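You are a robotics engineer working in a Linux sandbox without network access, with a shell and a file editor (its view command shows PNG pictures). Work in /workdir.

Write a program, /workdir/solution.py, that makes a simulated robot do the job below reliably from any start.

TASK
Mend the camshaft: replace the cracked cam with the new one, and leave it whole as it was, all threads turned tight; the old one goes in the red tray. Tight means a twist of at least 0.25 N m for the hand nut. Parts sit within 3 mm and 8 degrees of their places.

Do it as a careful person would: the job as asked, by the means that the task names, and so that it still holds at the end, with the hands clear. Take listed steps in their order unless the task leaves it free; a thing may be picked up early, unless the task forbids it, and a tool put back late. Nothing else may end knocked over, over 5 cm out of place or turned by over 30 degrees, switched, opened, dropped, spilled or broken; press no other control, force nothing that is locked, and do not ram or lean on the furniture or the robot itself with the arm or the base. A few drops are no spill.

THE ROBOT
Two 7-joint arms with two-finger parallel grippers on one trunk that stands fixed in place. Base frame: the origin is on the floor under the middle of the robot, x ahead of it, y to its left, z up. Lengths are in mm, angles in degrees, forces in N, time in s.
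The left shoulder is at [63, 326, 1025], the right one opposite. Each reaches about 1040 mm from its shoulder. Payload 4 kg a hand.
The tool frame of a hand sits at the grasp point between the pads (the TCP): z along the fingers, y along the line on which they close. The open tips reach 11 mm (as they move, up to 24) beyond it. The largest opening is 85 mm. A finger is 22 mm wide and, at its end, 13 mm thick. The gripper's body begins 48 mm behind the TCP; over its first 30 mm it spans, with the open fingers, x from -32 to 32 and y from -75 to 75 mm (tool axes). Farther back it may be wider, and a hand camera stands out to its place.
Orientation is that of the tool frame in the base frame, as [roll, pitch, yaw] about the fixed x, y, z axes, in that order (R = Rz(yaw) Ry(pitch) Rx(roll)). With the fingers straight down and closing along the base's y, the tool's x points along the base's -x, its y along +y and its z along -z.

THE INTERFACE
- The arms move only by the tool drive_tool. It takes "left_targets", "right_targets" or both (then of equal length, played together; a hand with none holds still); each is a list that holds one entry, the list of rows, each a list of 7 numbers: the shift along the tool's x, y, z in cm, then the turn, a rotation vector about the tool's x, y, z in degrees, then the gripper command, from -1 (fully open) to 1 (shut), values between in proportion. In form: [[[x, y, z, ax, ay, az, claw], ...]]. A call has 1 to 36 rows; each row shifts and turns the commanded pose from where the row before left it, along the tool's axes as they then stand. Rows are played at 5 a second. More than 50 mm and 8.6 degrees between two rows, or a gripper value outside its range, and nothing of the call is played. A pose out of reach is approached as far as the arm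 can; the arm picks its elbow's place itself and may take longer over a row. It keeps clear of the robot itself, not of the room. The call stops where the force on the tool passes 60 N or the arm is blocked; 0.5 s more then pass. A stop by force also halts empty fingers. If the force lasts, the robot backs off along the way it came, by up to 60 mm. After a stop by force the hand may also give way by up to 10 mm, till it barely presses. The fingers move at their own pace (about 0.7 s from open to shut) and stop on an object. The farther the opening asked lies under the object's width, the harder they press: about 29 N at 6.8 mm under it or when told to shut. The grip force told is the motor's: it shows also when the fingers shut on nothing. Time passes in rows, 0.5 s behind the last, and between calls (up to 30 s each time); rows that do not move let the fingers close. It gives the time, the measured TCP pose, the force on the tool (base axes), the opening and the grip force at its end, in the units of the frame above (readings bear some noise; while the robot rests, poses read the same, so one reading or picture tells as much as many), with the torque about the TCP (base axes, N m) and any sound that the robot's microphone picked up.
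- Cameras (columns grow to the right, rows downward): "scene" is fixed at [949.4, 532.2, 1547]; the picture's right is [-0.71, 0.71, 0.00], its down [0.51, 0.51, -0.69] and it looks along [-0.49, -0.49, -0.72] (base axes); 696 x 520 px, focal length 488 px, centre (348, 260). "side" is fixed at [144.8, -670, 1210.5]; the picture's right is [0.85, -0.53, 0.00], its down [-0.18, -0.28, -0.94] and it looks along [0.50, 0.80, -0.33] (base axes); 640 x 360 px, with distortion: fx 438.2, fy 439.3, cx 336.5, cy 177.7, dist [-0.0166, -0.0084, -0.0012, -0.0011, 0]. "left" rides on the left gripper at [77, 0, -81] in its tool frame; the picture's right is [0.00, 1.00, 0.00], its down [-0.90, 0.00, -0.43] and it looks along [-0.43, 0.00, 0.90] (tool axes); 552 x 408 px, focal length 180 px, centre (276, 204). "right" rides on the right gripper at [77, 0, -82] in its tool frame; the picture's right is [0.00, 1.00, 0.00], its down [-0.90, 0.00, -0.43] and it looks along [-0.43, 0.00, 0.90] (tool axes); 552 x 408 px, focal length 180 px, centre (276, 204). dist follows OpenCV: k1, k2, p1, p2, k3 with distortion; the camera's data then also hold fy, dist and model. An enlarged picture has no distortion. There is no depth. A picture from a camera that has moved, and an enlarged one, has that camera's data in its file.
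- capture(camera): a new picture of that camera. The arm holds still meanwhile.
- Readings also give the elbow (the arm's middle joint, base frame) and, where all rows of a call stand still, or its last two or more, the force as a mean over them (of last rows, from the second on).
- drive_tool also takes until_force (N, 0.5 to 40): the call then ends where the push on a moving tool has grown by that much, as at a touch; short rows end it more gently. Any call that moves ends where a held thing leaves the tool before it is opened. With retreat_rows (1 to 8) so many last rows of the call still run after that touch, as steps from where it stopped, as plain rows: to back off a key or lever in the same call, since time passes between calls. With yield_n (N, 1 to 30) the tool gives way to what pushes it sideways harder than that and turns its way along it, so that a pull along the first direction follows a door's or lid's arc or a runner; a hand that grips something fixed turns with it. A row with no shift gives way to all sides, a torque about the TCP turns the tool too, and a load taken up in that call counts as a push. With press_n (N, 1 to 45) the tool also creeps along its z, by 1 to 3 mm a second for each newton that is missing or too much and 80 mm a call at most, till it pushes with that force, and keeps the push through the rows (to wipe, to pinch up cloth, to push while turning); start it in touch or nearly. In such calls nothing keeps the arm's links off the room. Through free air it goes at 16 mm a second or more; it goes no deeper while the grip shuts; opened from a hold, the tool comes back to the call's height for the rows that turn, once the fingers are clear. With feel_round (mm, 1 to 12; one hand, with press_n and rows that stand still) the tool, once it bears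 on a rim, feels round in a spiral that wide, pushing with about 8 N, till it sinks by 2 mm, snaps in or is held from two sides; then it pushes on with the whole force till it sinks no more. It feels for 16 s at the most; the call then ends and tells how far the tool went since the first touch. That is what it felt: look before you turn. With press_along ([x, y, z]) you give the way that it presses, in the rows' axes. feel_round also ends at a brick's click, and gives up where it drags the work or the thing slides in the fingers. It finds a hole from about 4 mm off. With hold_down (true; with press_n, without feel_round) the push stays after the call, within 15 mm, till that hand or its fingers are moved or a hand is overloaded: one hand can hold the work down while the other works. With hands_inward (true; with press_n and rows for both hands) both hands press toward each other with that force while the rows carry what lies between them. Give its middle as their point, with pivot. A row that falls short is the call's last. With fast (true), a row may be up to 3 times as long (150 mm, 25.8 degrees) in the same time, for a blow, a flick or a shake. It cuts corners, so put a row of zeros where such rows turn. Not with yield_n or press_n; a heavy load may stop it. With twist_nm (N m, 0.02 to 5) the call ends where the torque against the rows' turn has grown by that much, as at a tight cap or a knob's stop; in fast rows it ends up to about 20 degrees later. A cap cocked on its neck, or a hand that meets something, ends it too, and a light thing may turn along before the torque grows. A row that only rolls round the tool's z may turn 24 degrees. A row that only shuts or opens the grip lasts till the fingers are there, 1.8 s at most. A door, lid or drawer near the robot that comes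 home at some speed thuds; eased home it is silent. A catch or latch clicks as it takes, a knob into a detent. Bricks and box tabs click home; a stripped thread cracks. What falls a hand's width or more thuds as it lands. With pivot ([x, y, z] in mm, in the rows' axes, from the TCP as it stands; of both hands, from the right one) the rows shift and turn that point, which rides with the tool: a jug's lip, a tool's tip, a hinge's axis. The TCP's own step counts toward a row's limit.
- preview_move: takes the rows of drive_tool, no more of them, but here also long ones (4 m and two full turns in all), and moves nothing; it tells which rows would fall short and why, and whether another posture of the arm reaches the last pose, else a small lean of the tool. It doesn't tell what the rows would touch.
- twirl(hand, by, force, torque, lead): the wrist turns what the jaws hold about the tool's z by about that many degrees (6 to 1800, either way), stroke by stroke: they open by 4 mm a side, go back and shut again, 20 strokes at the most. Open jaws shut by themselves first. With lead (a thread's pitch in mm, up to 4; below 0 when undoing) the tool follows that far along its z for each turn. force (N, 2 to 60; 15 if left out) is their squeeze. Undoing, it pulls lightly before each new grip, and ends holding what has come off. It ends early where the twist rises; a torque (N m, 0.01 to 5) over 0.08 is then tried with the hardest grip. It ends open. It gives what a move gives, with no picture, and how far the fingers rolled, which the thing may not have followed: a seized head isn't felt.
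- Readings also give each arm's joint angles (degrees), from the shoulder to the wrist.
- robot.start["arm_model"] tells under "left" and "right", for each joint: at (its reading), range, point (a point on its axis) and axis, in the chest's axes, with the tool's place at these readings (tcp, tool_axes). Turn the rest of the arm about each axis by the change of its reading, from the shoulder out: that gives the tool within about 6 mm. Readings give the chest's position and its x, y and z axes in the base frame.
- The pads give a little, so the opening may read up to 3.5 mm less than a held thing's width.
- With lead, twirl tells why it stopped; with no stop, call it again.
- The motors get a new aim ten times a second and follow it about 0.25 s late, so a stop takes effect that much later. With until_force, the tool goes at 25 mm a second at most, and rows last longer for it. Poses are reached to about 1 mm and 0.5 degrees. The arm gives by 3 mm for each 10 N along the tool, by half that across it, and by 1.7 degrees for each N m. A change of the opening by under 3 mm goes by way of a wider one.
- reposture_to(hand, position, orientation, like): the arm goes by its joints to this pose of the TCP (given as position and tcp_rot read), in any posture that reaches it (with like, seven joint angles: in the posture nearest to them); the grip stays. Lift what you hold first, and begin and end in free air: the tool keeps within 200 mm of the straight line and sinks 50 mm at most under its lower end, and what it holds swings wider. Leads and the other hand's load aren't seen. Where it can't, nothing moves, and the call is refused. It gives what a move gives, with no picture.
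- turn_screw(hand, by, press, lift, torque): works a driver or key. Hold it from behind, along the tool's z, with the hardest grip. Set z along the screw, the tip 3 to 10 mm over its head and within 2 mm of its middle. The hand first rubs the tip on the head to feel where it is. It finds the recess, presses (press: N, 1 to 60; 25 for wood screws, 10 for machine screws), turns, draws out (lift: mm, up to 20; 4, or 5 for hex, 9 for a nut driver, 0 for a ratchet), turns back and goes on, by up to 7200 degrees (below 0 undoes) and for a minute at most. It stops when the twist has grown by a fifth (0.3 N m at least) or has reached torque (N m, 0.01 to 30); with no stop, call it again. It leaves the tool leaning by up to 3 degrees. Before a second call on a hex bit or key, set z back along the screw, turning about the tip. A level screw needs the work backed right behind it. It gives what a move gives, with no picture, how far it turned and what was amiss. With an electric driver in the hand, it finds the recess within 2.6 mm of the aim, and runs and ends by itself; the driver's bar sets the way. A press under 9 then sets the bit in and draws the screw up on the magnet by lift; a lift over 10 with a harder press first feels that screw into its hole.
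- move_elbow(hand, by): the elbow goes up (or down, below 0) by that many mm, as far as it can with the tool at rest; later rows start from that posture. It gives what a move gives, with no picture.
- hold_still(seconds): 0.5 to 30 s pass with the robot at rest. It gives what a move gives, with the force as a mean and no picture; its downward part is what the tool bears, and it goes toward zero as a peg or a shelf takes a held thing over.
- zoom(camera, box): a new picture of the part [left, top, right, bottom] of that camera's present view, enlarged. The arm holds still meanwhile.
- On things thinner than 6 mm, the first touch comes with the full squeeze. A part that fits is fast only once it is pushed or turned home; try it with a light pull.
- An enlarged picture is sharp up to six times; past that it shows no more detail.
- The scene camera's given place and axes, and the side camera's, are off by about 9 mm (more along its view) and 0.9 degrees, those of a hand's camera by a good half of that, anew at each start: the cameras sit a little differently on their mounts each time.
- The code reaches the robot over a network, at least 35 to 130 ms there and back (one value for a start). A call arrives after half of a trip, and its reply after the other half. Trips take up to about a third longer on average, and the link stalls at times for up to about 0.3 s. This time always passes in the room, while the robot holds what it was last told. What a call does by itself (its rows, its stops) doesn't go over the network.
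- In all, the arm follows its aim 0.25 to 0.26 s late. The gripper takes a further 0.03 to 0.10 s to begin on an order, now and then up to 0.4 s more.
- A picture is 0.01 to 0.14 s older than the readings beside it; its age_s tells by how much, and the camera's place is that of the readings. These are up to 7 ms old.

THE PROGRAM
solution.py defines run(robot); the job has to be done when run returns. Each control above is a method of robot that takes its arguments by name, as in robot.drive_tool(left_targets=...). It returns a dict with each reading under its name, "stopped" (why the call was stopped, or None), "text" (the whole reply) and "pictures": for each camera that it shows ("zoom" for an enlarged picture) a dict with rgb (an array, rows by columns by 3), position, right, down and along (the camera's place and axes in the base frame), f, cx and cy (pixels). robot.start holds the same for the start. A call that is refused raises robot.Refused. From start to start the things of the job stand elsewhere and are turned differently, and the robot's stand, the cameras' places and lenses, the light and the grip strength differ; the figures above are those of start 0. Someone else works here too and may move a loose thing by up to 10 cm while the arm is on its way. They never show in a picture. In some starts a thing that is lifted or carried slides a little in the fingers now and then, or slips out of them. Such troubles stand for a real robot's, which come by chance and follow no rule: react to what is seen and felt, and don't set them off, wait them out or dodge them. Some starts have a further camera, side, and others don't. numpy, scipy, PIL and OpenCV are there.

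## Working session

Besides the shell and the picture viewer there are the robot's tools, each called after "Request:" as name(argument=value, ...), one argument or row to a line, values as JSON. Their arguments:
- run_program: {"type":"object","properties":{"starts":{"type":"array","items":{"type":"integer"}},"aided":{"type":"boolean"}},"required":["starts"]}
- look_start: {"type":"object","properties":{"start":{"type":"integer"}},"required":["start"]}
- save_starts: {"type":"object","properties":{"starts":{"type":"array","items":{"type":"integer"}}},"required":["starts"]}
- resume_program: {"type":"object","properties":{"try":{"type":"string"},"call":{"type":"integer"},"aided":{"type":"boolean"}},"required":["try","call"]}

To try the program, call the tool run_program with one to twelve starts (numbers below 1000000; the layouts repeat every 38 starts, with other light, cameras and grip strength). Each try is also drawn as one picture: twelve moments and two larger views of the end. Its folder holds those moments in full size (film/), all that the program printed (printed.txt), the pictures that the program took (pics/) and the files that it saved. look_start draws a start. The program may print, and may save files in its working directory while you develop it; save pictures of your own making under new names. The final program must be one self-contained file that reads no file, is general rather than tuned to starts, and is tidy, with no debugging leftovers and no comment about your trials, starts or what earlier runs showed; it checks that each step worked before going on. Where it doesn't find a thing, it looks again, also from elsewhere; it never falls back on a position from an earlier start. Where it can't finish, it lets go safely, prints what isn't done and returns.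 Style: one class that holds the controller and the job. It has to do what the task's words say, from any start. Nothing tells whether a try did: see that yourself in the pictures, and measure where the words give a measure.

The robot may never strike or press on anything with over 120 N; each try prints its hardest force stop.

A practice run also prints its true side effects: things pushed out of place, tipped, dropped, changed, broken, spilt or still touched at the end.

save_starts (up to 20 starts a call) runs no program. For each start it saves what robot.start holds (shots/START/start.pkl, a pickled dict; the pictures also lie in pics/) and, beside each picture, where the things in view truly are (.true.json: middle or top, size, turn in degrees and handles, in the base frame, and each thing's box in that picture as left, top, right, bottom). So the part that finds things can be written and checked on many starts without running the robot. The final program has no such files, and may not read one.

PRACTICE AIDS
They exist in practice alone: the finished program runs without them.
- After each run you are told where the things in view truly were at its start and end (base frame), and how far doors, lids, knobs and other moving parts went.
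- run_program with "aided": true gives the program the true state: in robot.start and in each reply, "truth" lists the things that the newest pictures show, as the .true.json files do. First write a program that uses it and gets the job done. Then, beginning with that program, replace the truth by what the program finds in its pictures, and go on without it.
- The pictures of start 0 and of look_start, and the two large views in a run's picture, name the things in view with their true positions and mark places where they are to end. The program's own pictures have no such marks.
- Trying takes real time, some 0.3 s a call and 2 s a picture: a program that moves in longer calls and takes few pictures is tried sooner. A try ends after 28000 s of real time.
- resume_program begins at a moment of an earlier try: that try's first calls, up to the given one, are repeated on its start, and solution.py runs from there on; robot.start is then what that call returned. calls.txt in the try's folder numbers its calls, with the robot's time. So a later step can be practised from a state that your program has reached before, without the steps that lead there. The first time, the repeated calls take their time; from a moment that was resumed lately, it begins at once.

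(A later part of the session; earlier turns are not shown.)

```bash
cd /workdir; mkdir -p dev; cat > dev/mont.py <<'E'
import pickle,sys,numpy as np,cv2
ids=list(map(int,sys.argv[2:]))
cam=sys.argv[1]
ims=[]
for i in ids:
    s=pickle.load(open(f'shots/{i}/start.pkl','rb'))
    im=cv2.resize(s['pictures'][cam]['rgb'][...,::-1],(520,390),interpolation=cv2.INTER_AREA).copy()
    cv2.putText(im,str(i),(5,25),0,0.9,(0,255,255),2)
    ims.append(im)
while len(ims)%3: ims.append(ims[0]*0)
cv2.imwrite('dev/m.png',np.vstack([np.hstack(ims[k:k+3]) for k in range(0,len(ims),3)]))
E
python3 dev/mont.py scene 1 2 3 4 6 10 13 14 20 30 32 35
```

```text
(no output)
```

View /workdir/dev/m.png

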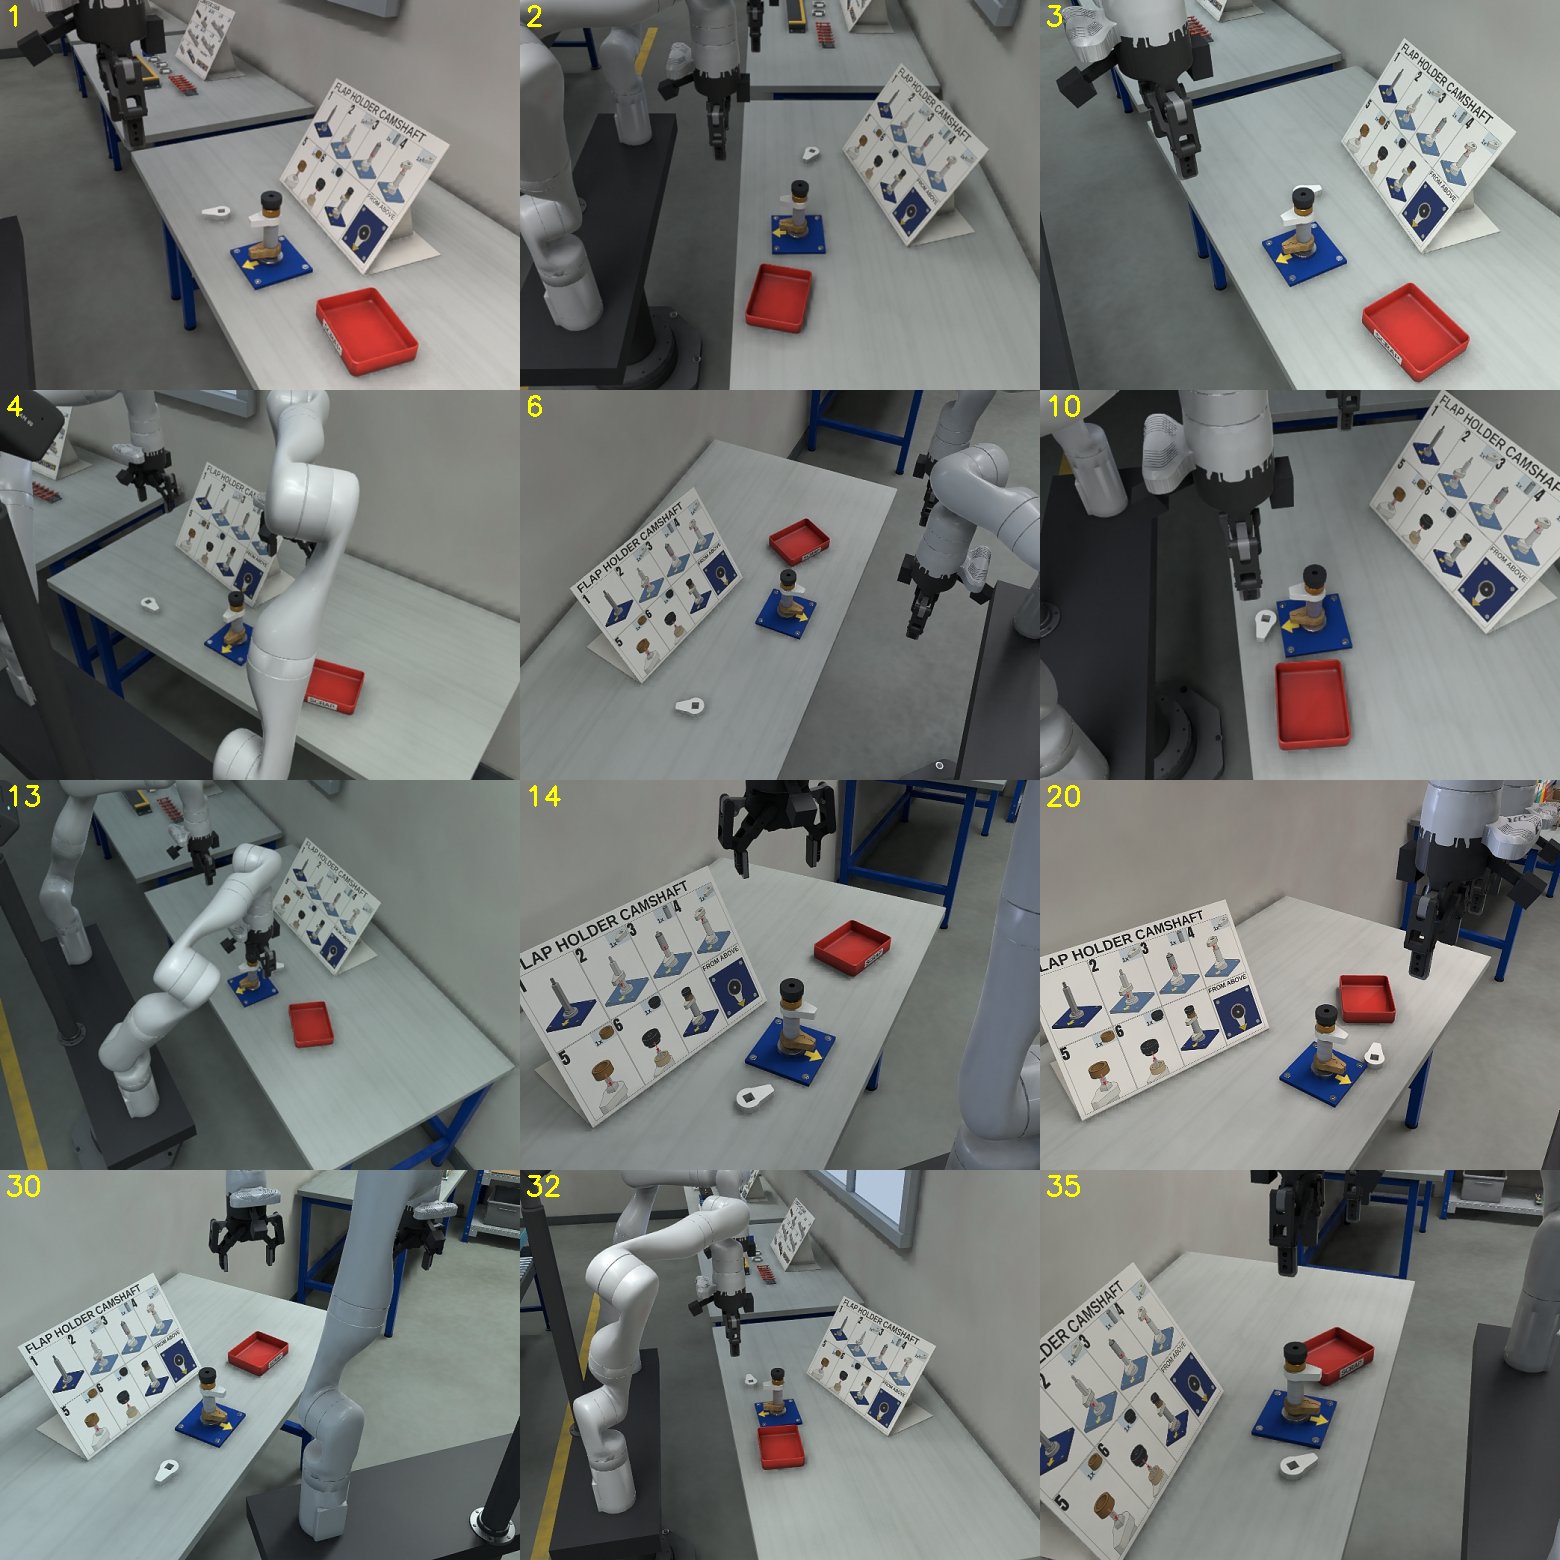

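```bash
cd /workdir; cat > solution.py <<'E'
import numpy as np
def run(robot):
    r=robot.zoom(camera='scene', box=[0,100,340,355])
    print(r.keys()); print(r['text']); print({k:{a:(b if a!='rgb' else b.shape) for a,b in p.items()} for k,p in r['pictures'].items()})
    r=robot.zoom(camera='scene', box=[0,260,280,470])
    r=robot.zoom(camera='scene', box=[270,250,460,420])
    r=robot.zoom(camera='scene', box=[270,390,370,465])
    print(r['text']); print({k:{a:(b if a!='rgb' else b.shape) for a,b in p.items()} for k,p in r['pictures'].items()})
    r=robot.zoom(camera='left', box=[200,150,320,240])
    print(r['text']); print({k:{a:(b if a!='rgb' else b.shape) for a,b in p.items()} for k,p in r['pictures'].items()})
    r=robot.drive_tool(left_targets=[[[0,0,0.5,0,0,0,-1]]])
    print(r.keys()); print(r['text']); print({k:{a:(b if a!='rgb' else b.shape) for a,b in p.items()} for k,p in r['pictures'].items()})
    r=robot.preview_move(left_targets=[[[0,0,0.5,0,0,0,-1],[0,0,0,0,0,170,-1]]])
    print(r)
    r=robot.hold_still(seconds=0.5)
    print(r)
    print(dir(robot))
E
```

```text
(no output)
```

Request:
run_program(
  starts=[14],
)

```text
start 14: the program ran to its end; ended at 3 s after 8 calls; force stops 0; side effects: none; picture: runs/003_start14/film.png
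truly, at the start (base frame, mm): cam middle [361.0, 546.0, 748.0], turned 10.0 degrees; spacer tube middle [449.0, 449.0, 816.0], turned -45.0 degrees; cam middle [440.0, 440.0, 854.0], turned -45.0 degrees; bearing bush middle [449.0, 449.0, 870.0], turned -45.0 degrees; hand nut middle [449.0, 449.0, 890.0], turned -45.0 degrees; cracked cam middle [440.0, 440.0, 778.0], turned -45.0 degrees; worn tray top [697.0, 208.0, 744.0], turned -62.0 degrees; camshaft leaflet middle [578.0, 680.0, 873.0], turned -61.0 degrees
truly, at the end (base frame, mm): cam middle [361.0, 546.0, 748.0], turned 10.0 degrees; spacer tube middle [449.0, 449.0, 816.0], turned -45.0 degrees; cam middle [440.0, 440.0, 854.0], turned -45.0 degrees; bearing bush middle [449.0, 449.0, 870.0], turned -45.0 degrees; hand nut middle [449.0, 449.0, 890.0], turned -45.0 degrees; cracked cam middle [440.0, 440.0, 778.0], turned -45.0 degrees; worn tray top [697.0, 208.0, 744.0], turned -62.0 degrees; camshaft leaflet middle [578.0, 680.0, 873.0], turned -61.0 degrees
.02, 0.0, -0.03]
right_opening: 85.7
right_finger_force: 0.0
right_joint angles: [52.0, 26.4, 1.7, 54.6, -0.8, 99.0, 129.4]
right_elbow: [177.3, -188.4, 1404.2]
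left joints allow a turn about the tool's z of: [330.0, -30.0]
chest position: [-0.0, 0.1, 1024.9]
chest axes: [[1.0, 0.0, 0.0], [0.0, 1.0, 0.0], [0.0, 0.0, 1.0]]
{}
{'stopped': None, 'text': 'every row is in reach', 'every row is in reach': '', 'pictures': {}}
{'stopped': None, 'text': 'time: 2.6\nleft_position: [388.7, 492.8, 1161.1]\nleft_tcp_rot: [-180.0, 0.0, -180.0]\nleft_force: [0.0, -0.2, 0.0]\nleft_mean force: [0.13, -0.29, 0.14]\nleft_ft_torque: [0.02, 0.0, 0.01]\nleft_opening: 85.0\nleft_finger_force: 0.0\nleft_joint angles: [6.9, 7.8, 40.4, 78.6, -5.1, 95.4, -147.3]\nleft_elbow: [120.1, 332.0, 1443.4]\nright_position: [371.7, 58.5, 1141.7]\nright_tcp_rot: [179.9, 0.1, 180.0]\nright_force: [-0.6, 0.4, 0.1]\nright_mean force: [-0.03, 0.04, 0.06]\nright_ft_torque: [-0.01, 0.01, -0.02]\nright_opening: 85.7\nright_finger_force: 0.0\nright_joint angles: [52.0, 26.4, 1.7, 54.6, -0.8, 99.0, 129.4]\nright_elbow: [177.3, -188.4, 1404.2]\nchest position: [-0.0, 0.1, 1024.9]\nchest axes: [[1.0, 0.0, 0.0], [0.0, 1.0, 0.0], [0.0, 0.0, 1.0]]', 'time': 2.6, 'left_position': [388.7, 492.8, 1161.1], 'left_tcp_rot': [-180.0, 0.0, -180.0], 'left_force': [0.0, -0.2, 0.0], 'left_mean force': [0.13, -0.29, 0.14], 'left_ft_torque': [0.02, 0.0, 0.01], 'left_opening': 85.0, 'left_finger_force': 0.0, 'left_joint angles': [6.9, 7.8, 40.4, 78.6, -5.1, 95.4, -147.3], 'left_elbow': [120.1, 332.0, 1443.4], 'right_position': [371.7, 58.5, 1141.7], 'right_tcp_rot': [179.9, 0.1, 180.0], 'right_force': [-0.6, 0.4, 0.1], 'right_mean force': [-0.03, 0.04, 0.06], 'right_ft_torque': [-0.01, 0.01, -0.02], 'right_opening': 85.7, 'right_finger_force': 0.0, 'right_joint angles': [52.0, 26.4, 1.7, 54.6, -0.8, 99.0, 129.4], 'right_elbow': [177.3, -188.4, 1404.2], 'chest position': [-0.0, 0.1, 1024.9], 'chest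 axes': [[1.0, 0.0, 0.0], [0.0, 1.0, 0.0], [0.0, 0.0, 1.0]], 'pictures': {}}
['Refused', '__class__', '__delattr__', '__dict__', '__dir__', '__doc__', '__eq__', '__firstlineno__', '__format__', '__ge__', '__getattr__', '__getattribute__', '__getstate__', '__gt__', '__hash__', '__init__', '__init_subclass__', '__le__', '__lt__', '__module__', '__ne__', '__new__', '__reduce__', '__reduce_ex__', '__repr__', '__setattr__', '__sizeof__', '__static_attributes__', '__str__', '__subclasshook__', '__weakref__', '_answer', '_n', 'start']
```

```bash
cd /workdir; ls -R runs/003_start14 | head -40; cat runs/003_start14/calls.txt; head -c 3500 runs/003_start14/printed.txt
```

```text
runs/003_start14:
calls.txt
film
film.png
pics
printed.txt
solution.py

runs/003_start14/film:
00_0s.png
01_0s.png
02_0s.png
03_0s.png
04_0s.png
05_0s.png
06_3s.png
07_3s.png
08_3s.png
09_3s.png
10_3s.png
11_3s.png

runs/003_start14/pics:
000_left.json
000_left.png
000_right.json
000_right.png
000_scene.json
000_scene.png
000_side.json
000_side.png
001_zoom.json
001_zoom.png
002_zoom.json
002_zoom.png
003_zoom.json
003_zoom.png
004_zoom.json
004_zoom.png
005_zoom.json
1 0.1 s zoom
2 0.2 s zoom
3 0.3 s zoom
4 0.5 s zoom
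5 0.6 s zoom
6 1.4 s drive_tool
7 1.5 s preview_move
8 2.6 s hold_still
dict_keys(['stopped', 'text', '2.04 times; it has an f, cx and cy of its own', 'pictures'])
2.04 times; it has an f, cx and cy of its own
{'zoom': {'position': array([-198.5,  681.2, 1473.4]), 'right': array([-0.3266, -0.9452,  0.    ]), 'down': array([-0.581 ,  0.2007, -0.7888]), 'along': array([ 0.7455, -0.2576, -0.6147]), 'f': 1456.7, 'cx': 709.6, 'cy': 326.3, 'age_s': 0.02, 'rgb': (520, 696, 3)}}
6.93 times; it has an f, cx and cy of its own
{'zoom': {'position': array([-198.5,  681.2, 1473.4]), 'right': array([-0.3266, -0.9452,  0.    ]), 'down': array([-0.581 ,  0.2007, -0.7888]), 'along': array([ 0.7455, -0.2576, -0.6147]), 'f': 4952.8, 'cx': 542.1, 'cy': -901.3, 'age_s': 0.049, 'rgb': (520, 696, 3)}}
4.53 times; it has an f, cx and cy of its own
{'zoom': {'position': array([ 312.5,  492.1, 1247.9]), 'right': array([ 0.0012,  1.    , -0.0017]), 'down': array([ 9.036e-01, -3.000e-04,  4.284e-01]), 'along': array([ 0.4284, -0.002 , -0.9036]), 'f': 814.6, 'cx': 348.5, 'cy': 244.8, 'age_s': 0.038, 'rgb': (408, 552, 3)}}
dict_keys(['stopped', 'text', 'time', 'left_position', 'left_tcp_rot', 'left_force', 'left_ft_torque', 'left_opening', 'left_finger_force', 'left_joint angles', 'left_elbow', 'right_position', 'right_tcp_rot', 'right_force', 'right_ft_torque', 'right_opening', 'right_finger_force', 'right_joint angles', 'right_elbow', "left joints allow a turn about the tool's z of", 'chest position', 'chest axes', 'pictures'])
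time: 1.4
left_position: [388.0, 493.1, 1160.4]
left_tcp_rot: [-180.0, 0.0, -180.0]
left_force: [0.8, 1.0, -0.5]
left_ft_torque: [0.0, -0.02, 0.01]
left_opening: 85.0
left_finger_force: 0.0
left_joint angles: [7.0, 7.7, 40.4, 78.7, -5.0, 95.4, -147.3]
left_elbow: [120.7, 329.9, 1436.6]
right_position: [371.7, 58.5, 1141.7]
right_tcp_rot: [179.9, 0.1, 180.0]
right_force: [0.1, -1.4, -0.5]
right_ft_torque: [-0.02, 0.0, -0.03]
right_opening: 85.7
right_finger_force: 0.0
right_joint angles: [52.0, 26.4, 1.7, 54.6, -0.8, 99.0, 129.4]
right_elbow: [177.3, -188.4, 1404.2]
left joints allow a turn about the tool's z of: [330.0, -30.0]
chest position: [-0.0, 0.1, 1024.9]
chest axes: [[1.0, 0.0, 0.0], [0.0, 1.0, 0.0], [0.0, 0.0, 1.0]]
{}
{'stopped': None, 'text': 'every row is in reach', 'every row is in reach': '', 'pictures': {}}
{'stopped': None, 'text': 'time: 2.6\nleft_position: [388.7, 492.8, 1161.1]\nleft_tcp_rot: [-180.0, 0.0, -180.0]\nleft_force: [0.0, -0.2, 0.0]\nleft_mean force: [0.13, -0.29, 0.14]\nleft_ft_torque: [0.02, 0.0, 0.01]\nleft_opening: 85.0\nleft_finger_force: 0.0\nleft_joint angles: [6.9, 7.8, 40.4, 78.6, -5.1, 95.4, -147.3]\nleft_elbow: [120.1, 332.0, 1443.4]\nright_position: [371.7, 58.5, 1141.7]\nright_tcp_rot: [179.9, 0.1, 180.0]\nright_force: [-0.6, 0.4, 0.1]\nright_mean force: [-0.03, 0.04, 0.06]\nright_ft_torque: [-0.01, 0.01, -0.02]\nright_opening: 85.7\nright_finger_force: 0.0\nright_joint angles: [52.0, 26.4, 1.7, 54.6, -0.8, 99.0, 129.4]\nright_elbow: [177.3, -188.4, 1404.2]\nchest position: [-0.0, 0.1, 1024.9]\nchest axes: [[1.0, 0.0, 0.0], [0.0, 1.0, 0.0], [0.0, 0.0, 1.0]]', 'time': 2.6, 'left_position': [388.7, 492.8, 1161.1], 'left_tcp_rot': [-180.0, 0.0, -180.0], 'left_force': [0.0, -0.2, 0.0], 'left_mean force': [0.13, -0.29, 0.14], 'left_ft_torque':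 [0.02, 0.0, 0.01], 'left_opening': 85.0, 'left_finger_force': 0.0, 'left_joint angles': [6.9, 7.8, 40.4, 78.6, -5.1, 95.4, -147.3], 'left_elbow': [120.1, 332.0, 1443.4], 'right_position': [371.7, 58.5, 1141.7], 'right_tcp_rot': [179.9
```

```bash
cd /workdir; cat > dev/tile.py <<'E'
import sys,cv2,numpy as np
# usage: tile.py ncols width files...
n=int(sys.argv[1]);w=int(sys.argv[2]);fs=sys.argv[3:]
ims=[]
for f in fs:
    im=cv2.imread(f); h=int(w*0.745)
    im=cv2.resize(im,(w,h),interpolation=cv2.INTER_AREA if im.shape[1]>w else cv2.INTER_CUBIC)
    cv2.putText(im,f.split('/')[-1][:-4],(5,18),0,0.55,(0,255,255),1)
    ims.append(im)
while len(ims)%n: ims.append(ims[0]*0)
cv2.imwrite('/workdir/dev/m.png',np.vstack([np.hstack(ims[k:k+n]) for k in range(0,len(ims),n)]))
E
python3 dev/tile.py 2 696 runs/003_start14/pics/00[1-4]_zoom.png
```

```text
(no output)
```

View /workdir/dev/m.png

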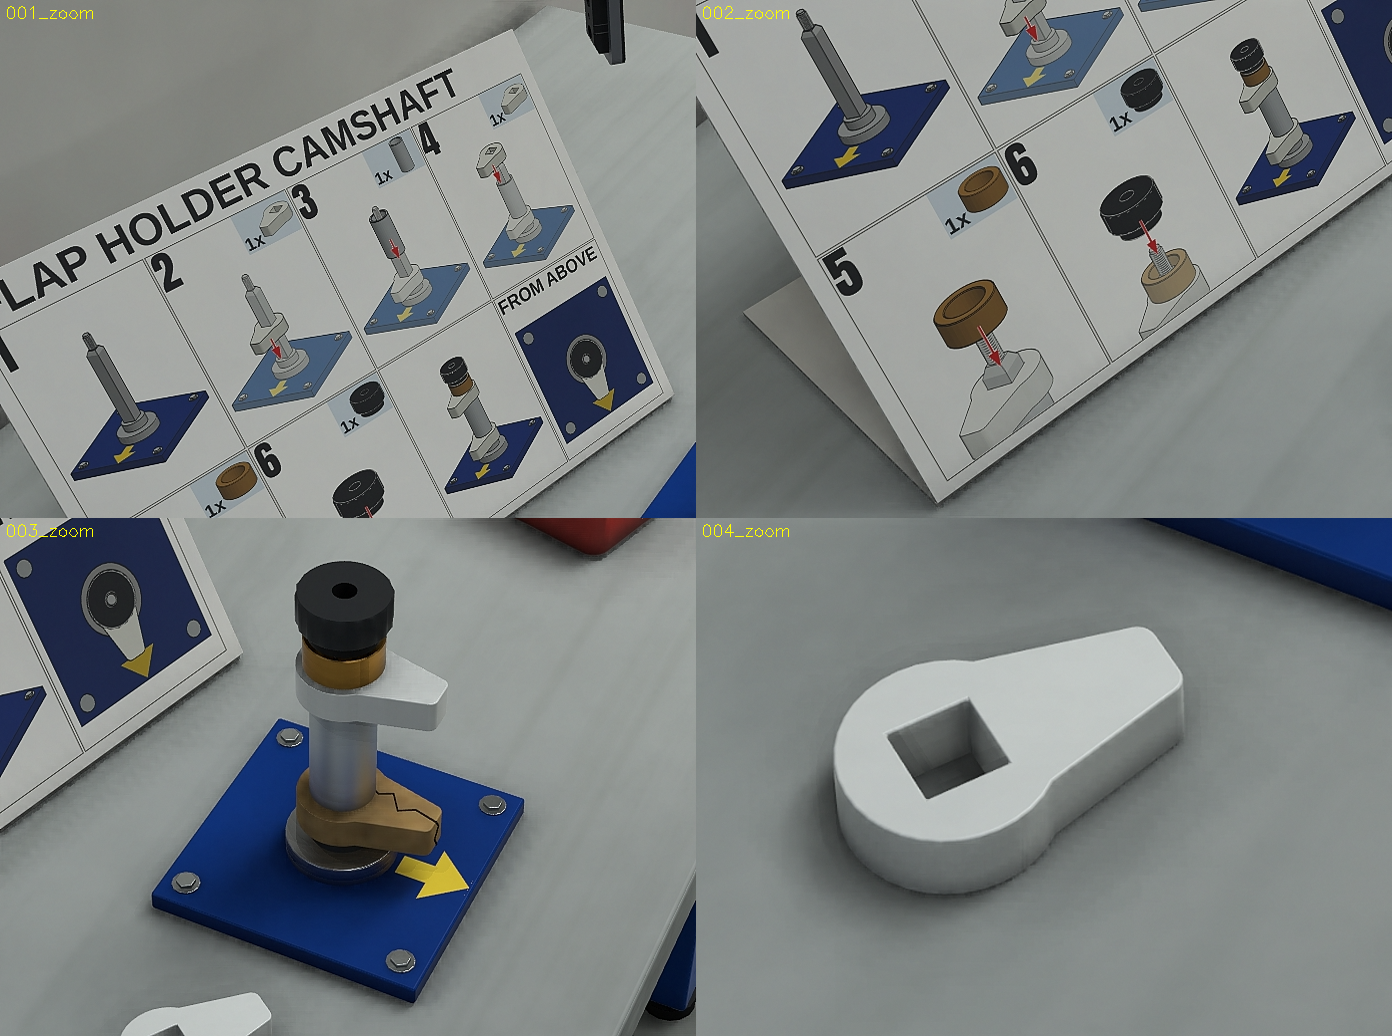

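```bash
cd /workdir; cat > dev/lib0.py <<'E'
import numpy as np, pickle, cv2
from scipy.spatial.transform import Rotation as Rot
np.set_printoptions(precision=2, suppress=True, linewidth=160)
def frame(az, tilt=0.0):
    a,t=np.radians([az,tilt])
    x=np.array([np.cos(t)*np.cos(a),np.cos(t)*np.sin(a),np.sin(t)])
    z=np.array([np.sin(t)*np.cos(a),np.sin(t)*np.sin(a),-np.cos(t)])
    return np.column_stack([x,np.cross(z,x),z])
class X:
    def __init__(s,robot):
        s.r=robot; s.now=dict(robot.start); s.claw={'left':-1,'right':-1}; s.log=[]
    def call(s,name,**k):
        r=getattr(s.r,name)(**k)
        s.now.update({a:b for a,b in r.items()})
        return r
    def pose(s,h):
        return np.array(s.now[h+'_position']),Rot.from_euler('xyz',s.now[h+'_tcp_rot'],degrees=True).as_matrix()
    def rows(s,h,p,R,step=35,ang=7.5):
        p0,R0=s.pose(h); p=np.array(p,float)
        rv=Rot.from_matrix(R0.T@R).as_rotvec()
        n=int(max(1,np.ceil(np.linalg.norm(p-p0)/step),np.ceil(np.degrees(np.linalg.norm(rv))/ang)))
        out=[]
        for i in range(n):
            Ri=R0@Rot.from_rotvec(rv*i/n).as_matrix()
            out.append([*(Ri.T@(p-p0)/n/10),*np.degrees(rv/n),s.claw[h]])
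        return [[float(v) for v in r] for r in out]
    def go(s,h,p,R=None,step=35,still=0,**k):
        if R is None: R=s.pose(h)[1]
        rows=s.rows(h,p,R,step)+[[0]*6+[s.claw[h]]]*still
        for i in range(0,len(rows),36):
            r=s.call('drive_tool',**{h+'_targets':[rows[i:i+36]]},**k)
            if r['stopped']: break
        q,Q=s.pose(h)
        print('go',h,np.array(p,float),'err',q-p,np.degrees(Rot.from_matrix(Q@R.T).as_rotvec()),'F',r[h+'_force'],r.get(h+'_mean force'),r[h+'_ft_torque'],'o',r[h+'_opening'],r['stopped'] or '', s.extra(r))
        return r
    def extra(s,r):
        return [l for l in r['text'].split('\n') if not l.startswith(('time','left_','right_','chest','left joints','right joints'))]
    def grip(s,h,w):
        s.claw[h]=float(np.clip(1-2*w/85,-1,1))
        r=s.call('drive_tool',**{h+'_targets':[[[0]*6+[s.claw[h]]]*3]})
        print('grip',w,s.pose(h)[0],'o',r[h+'_opening'],r[h+'_finger_force'],'F',r[h+'_force'],r.get(h+'_mean force'),r[h+'_ft_torque'],r['stopped'],s.extra(r))
        return r
    def proj(s,pic,P):
        d=np.atleast_2d(P)-pic['position']
        return np.column_stack([pic['f']*(d@pic['right'])/(d@pic['along'])+pic['cx'],pic['f']*(d@pic['down'])/(d@pic['along'])+pic['cy']])
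    def cam(s,c):
        if c in('scene','side'): return s.home[c]
        p,R=s.pose(c)
        return dict(position=p+R@[77,0,-81.5],right=R@[0,1,0],down=R@[-.9026,0,-.4305],along=R@[-.4305,0,.9026],f=179.7,cx=276,cy=204)
    def shot(s,c,P=None,size=None,tag=''):
        if P is None:
            pic=s.r.capture(camera=c)['pictures'][c]
        else:
            k=s.cam(c); u=s.proj(k,P)[0]; W,H=(552,408) if c in('left','right') else ((696,520) if c=='scene' else (640,360))
            hh=min(k['f']*size/2/((np.array(P)-k['position'])@k['along']),H/2); hw=hh*W/H
            u=np.clip(u,[hw,hh],[W-hw,H-hh])
            pic=s.r.zoom(camera=c,box=[int(round(v)) for v in (u[0]-hw,u[1]-hh,u[0]+hw,u[1]+hh)])['pictures']['zoom']
        s.log.append(dict(cam=c,tag=tag,pic=pic,pose=s.pose(c) if c in('left','right') else None,now={k:v for k,v in s.now.items() if k not in('pictures','arm_model')}))
        return pic
    def save(s): pickle.dump(s.log,open('log.pkl','wb'))
E
cat > dev/e1.py <<'E'
def run(robot):
    x=X(robot); x.home=robot.start['pictures']; h='left'
    S=np.array([585,50,0.])
    x.go('right',[354,-300,1170])
    x.shot('scene',x.pose(h)[0]+[0,0,100],350)
    x.shot('side',x.pose(h)[0]+[0,0,100],350)
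    for az,z in [(180,960),(120,960),(60,960),(0,960)]:
        x.go(h,S+[0,0,z],frame(az),still=2)
        print(x.now[h+'_joint angles'])
        x.shot(h,S+[0,0,750],200,'plate')
        x.shot(h,S+[0,0,902],70,'nut')
        x.shot('side',x.pose(h)[0]+[0,0,80],350)
    x.go(h,S+[0,0,940],frame(90),still=2)
    x.grip(h,60)
    x.go(h,S+[0,0,907],still=2,step=15)
    x.go(h,S+[0,0,907],still=2)
    x.shot(h,S+[0,0,902],90,'nut')
    x.shot('side',S+[0,0,890],150)
    x.grip(h,0)
    x.shot(h,S+[0,0,902],90,'nut')
    for i in range(4):
        r=x.call('twirl',hand=h,by=-720,force=30,torque=1.0,lead=-1.25)
        print(r['text'])
        x.shot('side',S+[0,0,890],150)
        if x.now[h+'_opening']<43: break
    x.save()
E
cat dev/lib0.py dev/e1.py > solution.py
```

```text
(no output)
```

Request:
run_program(
  starts=[0],
)

```text
start 0: the program ran to its end; ended at 18 s after 29 calls; force stops 0; side effects: none; picture: runs/004_start0/film.png
truly, at the start (base frame, mm): cam middle [663.0, 342.0, 748.0], turned -168.0 degrees; spacer tube middle [585.0, 50.0, 816.0], turned -90.0 degrees; cam middle [573.0, 50.0, 854.0], turned -90.0 degrees; bearing bush middle [585.0, 50.0, 870.0], turned -90.0 degrees; hand nut middle [585.0, 50.0, 890.0], turned -90.0 degrees; cracked cam middle [573.0, 50.0, 778.0], turned -90.0 degrees; worn tray top [600.0, -203.0, 744.0], turned -96.0 degrees
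truly, at the end (base frame, mm): cam middle [663.0, 342.0, 748.0], turned -168.0 degrees; spacer tube middle [585.0, 50.0, 816.0], turned -90.0 degrees; cam middle [573.0, 50.0, 854.0], turned -90.0 degrees; bearing bush middle [585.0, 50.0, 870.0], turned -90.0 degrees; hand nut middle [585.0, 50.0, 890.0], turned -90.0 degrees; cracked cam middle [573.0, 50.0, 778.0], turned -90.0 degrees; worn tray top [600.0, -203.0, 744.0], turned -96.0 degrees; camshaft leaflet middle [855.0, 176.0, 873.0], turned -91.0 degrees; red tray middle [600.0, -203.0, 757.0], turned -96.0 degrees
26.5]
go left [585.  50. 960.] err [-8.3 21.3 10.2] [-0.66  0.27 92.4 ] F [0.0, -0.4, -0.8] None [0.02, -0.03, -0.02] o 85.1  ['left hand out of reach, approached as far as the arm can: row 4 (row 4: joint 1 at its end (1 is at the shoulder); short by 3.0 mm and 7.0 degrees)']
[175.3, -62.3, 93.4, 64.7, 63.3, 98.1, 146.3]
go left [585.  50. 960.] err [-8.3 19.6  9. ] [ -0.82   0.93 130.69] F [-0.5, -0.2, 0.5] None [-0.01, 0.01, 0.03] o 85.1  ['left hand out of reach, approached as far as the arm can: row 4 (row 4: joint 1 at its end (1 is at the shoulder); short by 3.0 mm and 7.0 degrees)']
[175.3, -62.7, 92.7, 64.8, 63.8, 98.1, 167.8]
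go left [585.  50. 940.] err [-6.9 17.8 23.3] [-1.19  0.06 33.99] F [-0.7, -0.1, -0.5] None [0.05, -0.02, 0.04] o 85.1  ['left hand out of reach, approached as far as the arm can: row 2 (row 2: joint 1, 7 at its end (1 is at the shoulder); short by 7.0 mm and 7.0 degrees)']
grip 60 [578.1  67.8 963.2] o 60.3 0.1 F [0.6, -0.2, 0.0] [-0.02, -0.06, -0.02] [-0.03, -0.02, 0.01] None []
go left [585.  50. 907.] err [-5.4 13.2 35.4] [-0.44 -0.06 -0.4 ] F [0.5, 0.1, 0.3] None [0.0, 0.0, 0.0] o 60.3  ['left hand out of reach, approached as far as the arm can: row 2 (row 2: joint 1, 7 at its end (1 is at the shoulder); short by 8.0 mm and 0.0 degrees)']
go left [585.  50. 907.] err [-3.5 10.  27.2] [-0.08 -0.06  0.5 ] F [-0.8, -0.1, 0.7] None [-0.01, 0.03, 0.0] o 60.3  ['left hand out of reach, approached as far as the arm can: row 1 (row 1: joint 1, 7 at its end (1 is at the shoulder); short by 10.0 mm and 0.0 degrees)']
grip 0 [581.4  60.1 934. ] o 0.0 23.4 F [-0.7, 0.5, 0.7] [-0.06, 0.14, 0.11] [0.04, 0.01, 0.03] None []
time: 18.1
left_position: [581.4, 60.1, 934.0]
left_tcp_rot: [-179.4, 1.5, 124.1]
left_force: [-0.2, -0.5, 0.0]
left_mean force: [-0.02, -0.05, 0.0]
left_ft_torque: [-0.02, 0.0, -0.01]
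left_opening: 0.0
left_finger_force: 23.2
left_joint angles: [175.4, -64.8, 95.2, 67.1, 64.4, 93.6, 173.4]
left_elbow: [436.4, 347.2, 1209.2]
right_position: [353.5, -300.3, 1167.2]
right_tcp_rot: [180.0, 0.0, 180.0]
right_force: [-0.8, 0.2, 0.2]
right_mean force: [0.04, 0.09, -0.05]
right_ft_torque: [0.0, -0.03, -0.01]
right_opening: 85.2
right_finger_force: 0.0
right_joint angles: [15.9, -2.7, 9.8, 87.0, 0.5, 95.7, 173.9]
right_elbow: [43.6, -338.4, 1442.7]
chest position: [-0.0, -0.0, 1024.9]
chest axes: [[1.0, 0.0, 0.0], [0.0, 1.0, 0.0], [0.0, 0.0, 1.0]]
fingers rolled: 0.0
strokes: 0
stopped: the jaws are shut, and hold nothing
```

```bash
cd /workdir; head -8 runs/004_start0/printed.txt; ls runs/004_start0 runs/004_start0/pics | head -60; python3 dev/tile.py 3 520 runs/004_start0/pics/00[1-6]_zoom.png; python3 -c "
import pickle
for i in range(38):
    s=pickle.load(open(f'shots/{i}/start.pkl','rb'))
    print(i,s['left_joint angles'],s['right_joint angles'])
"
```

```text
go right [ 354. -300. 1170.] err [-0.6 -0.7 -2.8] [ 0.1 -0.   0. ] F [0.9, 0.4, 0.0] None [0.0, 0.02, 0.0] o 85.2  []
go left [585.  50. 960.] err [-10.8  23.9  14.1] [ 0.  -0.1  0.1] F [-0.9, -1.5, -0.2] None [0.01, -0.01, -0.01] o 85.1  ['left hand out of reach, approached as far as the arm can: row 8 (row 8: joint 1 at its end (1 is at the shoulder); short by 31.0 mm and 0.0 degrees)']
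[175.4, -62.5, 92.2, 64.5, 64.0, 99.6, 118.2]
go left [585.  50. 960.] err [-8.8 24.  13. ] [-0.63 -0.21 53.9 ] F [-0.6, -0.6, -0.8] None [0.01, -0.01, 0.02] o 85.1  ['left hand out of reach, approached as far as the arm can: row 2 (row 2: joint 1 at its end (1 is at the shoulder); short by 6.0 mm and 7.0 degrees)']
[175.2, -59.5, 98.1, 65.0, 59.2, 95.4, 126.5]
go left [585.  50. 960.] err [-8.3 21.3 10.2] [-0.66  0.27 92.4 ] F [0.0, -0.4, -0.8] None [0.02, -0.03, -0.02] o 85.1  ['left hand out of reach, approached as far as the arm can: row 4 (row 4: joint 1 at its end (1 is at the shoulder); short by 3.0 mm and 7.0 degrees)']
[175.3, -62.3, 93.4, 64.7, 63.3, 98.1, 146.3]
go left [585.  50. 960.] err [-8.3 19.6  9. ] [ -0.82   0.93 130.69] F [-0.5, -0.2, 0.5] None [-0.01, 0.01, 0.03] o 85.1  ['left hand out of reach, approached as far as the arm can: row 4 (row 4: joint 1 at its end (1 is at the shoulder); short by 3.0 mm and 7.0 degrees)']
runs/004_start0:
calls.txt
film
film.png
log.pkl
pics
printed.txt
solution.py

runs/004_start0/pics:
000_left.json
000_left.png
000_right.json
000_right.png
000_scene.json
000_scene.png
000_side.json
000_side.png
002_zoom.json
002_zoom.png
003_zoom.json
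003_zoom.png
005_zoom.json
005_zoom.png
006_zoom.json
006_zoom.png
007_zoom.json
007_zoom.png
010_zoom.json
010_zoom.png
011_zoom.json
011_zoom.png
012_zoom.json
012_zoom.png
014_zoom.json
014_zoom.png
015_zoom.json
015_zoom.png
016_zoom.json
016_zoom.png
018_zoom.json
018_zoom.png
019_zoom.json
019_zoom.png
020_zoom.json
020_zoom.png
026_zoom.json
026_zoom.png
027_zoom.json
027_zoom.png
029_zoom.json
029_zoom.png
032_zoom.json
032_zoom.png
0 [140.8, -40.6, 87.8, 83.5, 40.9, 96.3, 131.7] [31.9, 6.3, -3.0, 76.9, 0.3, 96.8, 145.2]
1 [-27.3, 13.4, -58.1, 83.9, 11.3, 88.8, 149.7] [32.4, 8.9, -5.3, 77.2, 0.8, 94.0, 142.4]
2 [8.4, 15.6, -24.3, 72.2, 6.4, 93.5, 148.5] [121.1, -28.1, 72.4, 88.9, 27.0, 99.1, 133.8]
3 [20.6, 22.4, -19.2, 68.2, 7.2, 90.4, 141.6] [-44.0, 17.5, -82.1, 75.8, 17.6, 101.0, 145.8]
4 [135.8, -45.0, 76.2, 84.3, 45.0, 103.7, 128.4] [2.3, 18.1, -35.3, 73.9, 10.4, 91.1, 144.0]
5 [-12.2, 18.2, -49.7, 83.2, 13.8, 84.9, 142.7] [6.3, 18.2, -31.0, 71.3, 9.3, 93.0, 144.5]
6 [37.2, 9.2, 0.0, 77.5, 0.0, 93.2, 142.8] [-33.1, 16.7, -69.0, 82.8, 15.5, 91.0, 145.3]
7 [-9.9, 12.4, -39.4, 79.9, 7.9, 90.5, 151.2] [132.6, -19.5, 91.4, 79.5, 19.8, 99.3, 142.2]
8 [-12.0, 11.1, -38.5, 86.5, 6.9, 84.8, 153.4] [-2.6, 13.8, -34.2, 72.9, 7.7, 95.6, 149.9]
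9 [-12.8, 18.6, -51.6, 81.0, 14.5, 87.3, 142.0] [-41.5, 18.6, -81.7, 76.0, 18.8, 100.5, 143.9]
10 [27.1, 39.6, -13.8, 34.3, 9.1, 106.8, 144.9] [117.0, -28.5, 68.2, 88.5, 26.9, 101.5, 134.4]
11 [-7.5, 17.1, -43.8, 80.3, 11.8, 87.2, 144.4] [-23.8, 21.6, -65.3, 87.1, 19.7, 83.9, 137.9]
12 [20.0, 21.5, -18.2, 71.7, 6.6, 87.8, 142.8] [24.8, 0.5, -4.5, 81.7, 0.0, 97.8, 150.6]
13 [24.8, 25.3, -18.3, 57.4, 7.8, 98.4, 139.7] [-49.4, 32.7, -90.5, 81.8, 33.0, 97.1, 143.4]
14 [7.0, 7.8, 40.4, 77.6, -5.1, 96.4, -147.4] [52.0, 26.4, 1.7, 54.6, -0.8, 99.0, 129.4]
15 [29.5, 6.7, -6.1, 77.5, 0.7, 95.9, 144.5] [-14.7, 13.0, -45.8, 76.5, 9.3, 94.3, 150.4]
16 [22.1, 22.6, -16.9, 70.8, 6.4, 87.5, 141.9] [-41.0, 18.2, -76.6, 89.6, 17.7, 86.2, 143.9]
17 [4.1, 13.0, -25.2, 73.7, 5.5, 94.4, 151.7] [-36.3, 36.4, -84.4, 80.1, 36.4, 94.6, 136.6]
18 [8.8, 17.5, -26.9, 70.6, 7.9, 93.6, 145.8] [-33.9, 30.1, -71.8, 81.3, 28.4, 88.5, 143.9]
19 [-8.3, 13.5, -39.2, 80.2, 8.5, 89.3, 149.7] [3.5, 18.5, -33.9, 76.9, 10.2, 87.7, 143.6]
20 [41.8, 11.6, 3.8, 70.6, -0.8, 97.8, 141.8] [-46.5, 21.4, -86.0, 89.1, 21.4, 89.3, 140.5]
21 [40.1, 13.4, -0.5, 70.8, 0.1, 95.8, 139.3] [-46.7, 20.5, -85.6, 87.8, 20.5, 90.4, 141.6]
22 [30.9, 2.7, -0.6, 80.0, 0.0, 97.2, 148.5] [-2.1, 15.2, -35.4, 77.7, 8.7, 89.9, 147.7]
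23 [23.3, 4.0, -10.0, 80.2, 0.7, 95.8, 146.8] [-7.5, 18.3, -45.3, 80.9, 12.9, 86.0, 142.7]
24 [35.9, 7.0, 1.0, 74.6, -0.1, 98.3, 145.1] [-11.9, 15.3, -46.6, 76.5, 11.1, 92.8, 146.9]
25 [-2.0, 5.4, -19.6, 81.3, 1.8, 93.6, 162.5] [3.9, 17.8, -32.0, 79.4, 9.4, 85.4, 144.7]
26 [11.2, 4.4, -23.2, 80.6, 1.7, 95.3, 145.8] [-3.3, 18.4, -42.1, 74.6, 12.2, 91.5, 143.0]
27 [139.7, -37.2, 91.3, 83.0, 37.3, 94.8, 135.6] [33.6, 10.2, -5.0, 70.9, 0.9, 99.0, 141.7]
28 [34.9, 8.8, -1.9, 73.6, 0.3, 97.7, 143.2] [-9.7, 13.9, -42.1, 75.8, 9.3, 93.7, 149.1]
29 [-42.1, 13.6, -71.4, 88.6, 12.9, 87.1, 150.5] [39.1, 13.2, -1.9, 74.8, 0.4, 92.0, 139.1]
30 [70.1, 12.4, 102.7, 81.0, -12.4, 101.5, -149.6] [48.1, 22.0, 0.4, 64.9, -0.2, 93.0, 132.2]
31 [-28.2, 12.0, -57.5, 79.1, 10.1, 94.3, 152.0] [-8.1, 16.1, -43.5, 76.9, 11.0, 91.2, 145.9]
32 [14.3, 20.0, -24.0, 68.5, 8.0, 93.0, 143.4] [124.1, -29.2, 74.4, 90.9, 28.3, 96.6, 131.8]
33 [-5.9, 11.8, -33.3, 85.1, 6.5, 85.0, 152.5] [32.0, 3.5, -0.1, 79.3, 0.0, 97.2, 147.9]
34 [41.1, 13.6, 0.8, 68.6, -0.2, 97.8, 139.6] [-53.0, 31.6, -92.3, 81.4, 31.9, 98.5, 145.6]
35 [7.9, 17.7, -28.4, 70.4, 8.3, 93.9, 145.5] [-15.6, 17.9, -52.9, 83.5, 14.3, 85.6, 143.0]
36 [22.0, 7.0, -15.0, 80.1, 1.8, 93.1, 143.1] [-16.9, 12.8, -47.9, 75.4, 9.5, 95.8, 150.7]
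37 [-13.1, 16.4, -49.3, 77.8, 12.3, 91.2, 145.3] [-15.3, 14.4, -48.2, 79.8, 10.7, 90.4, 148.1]
```

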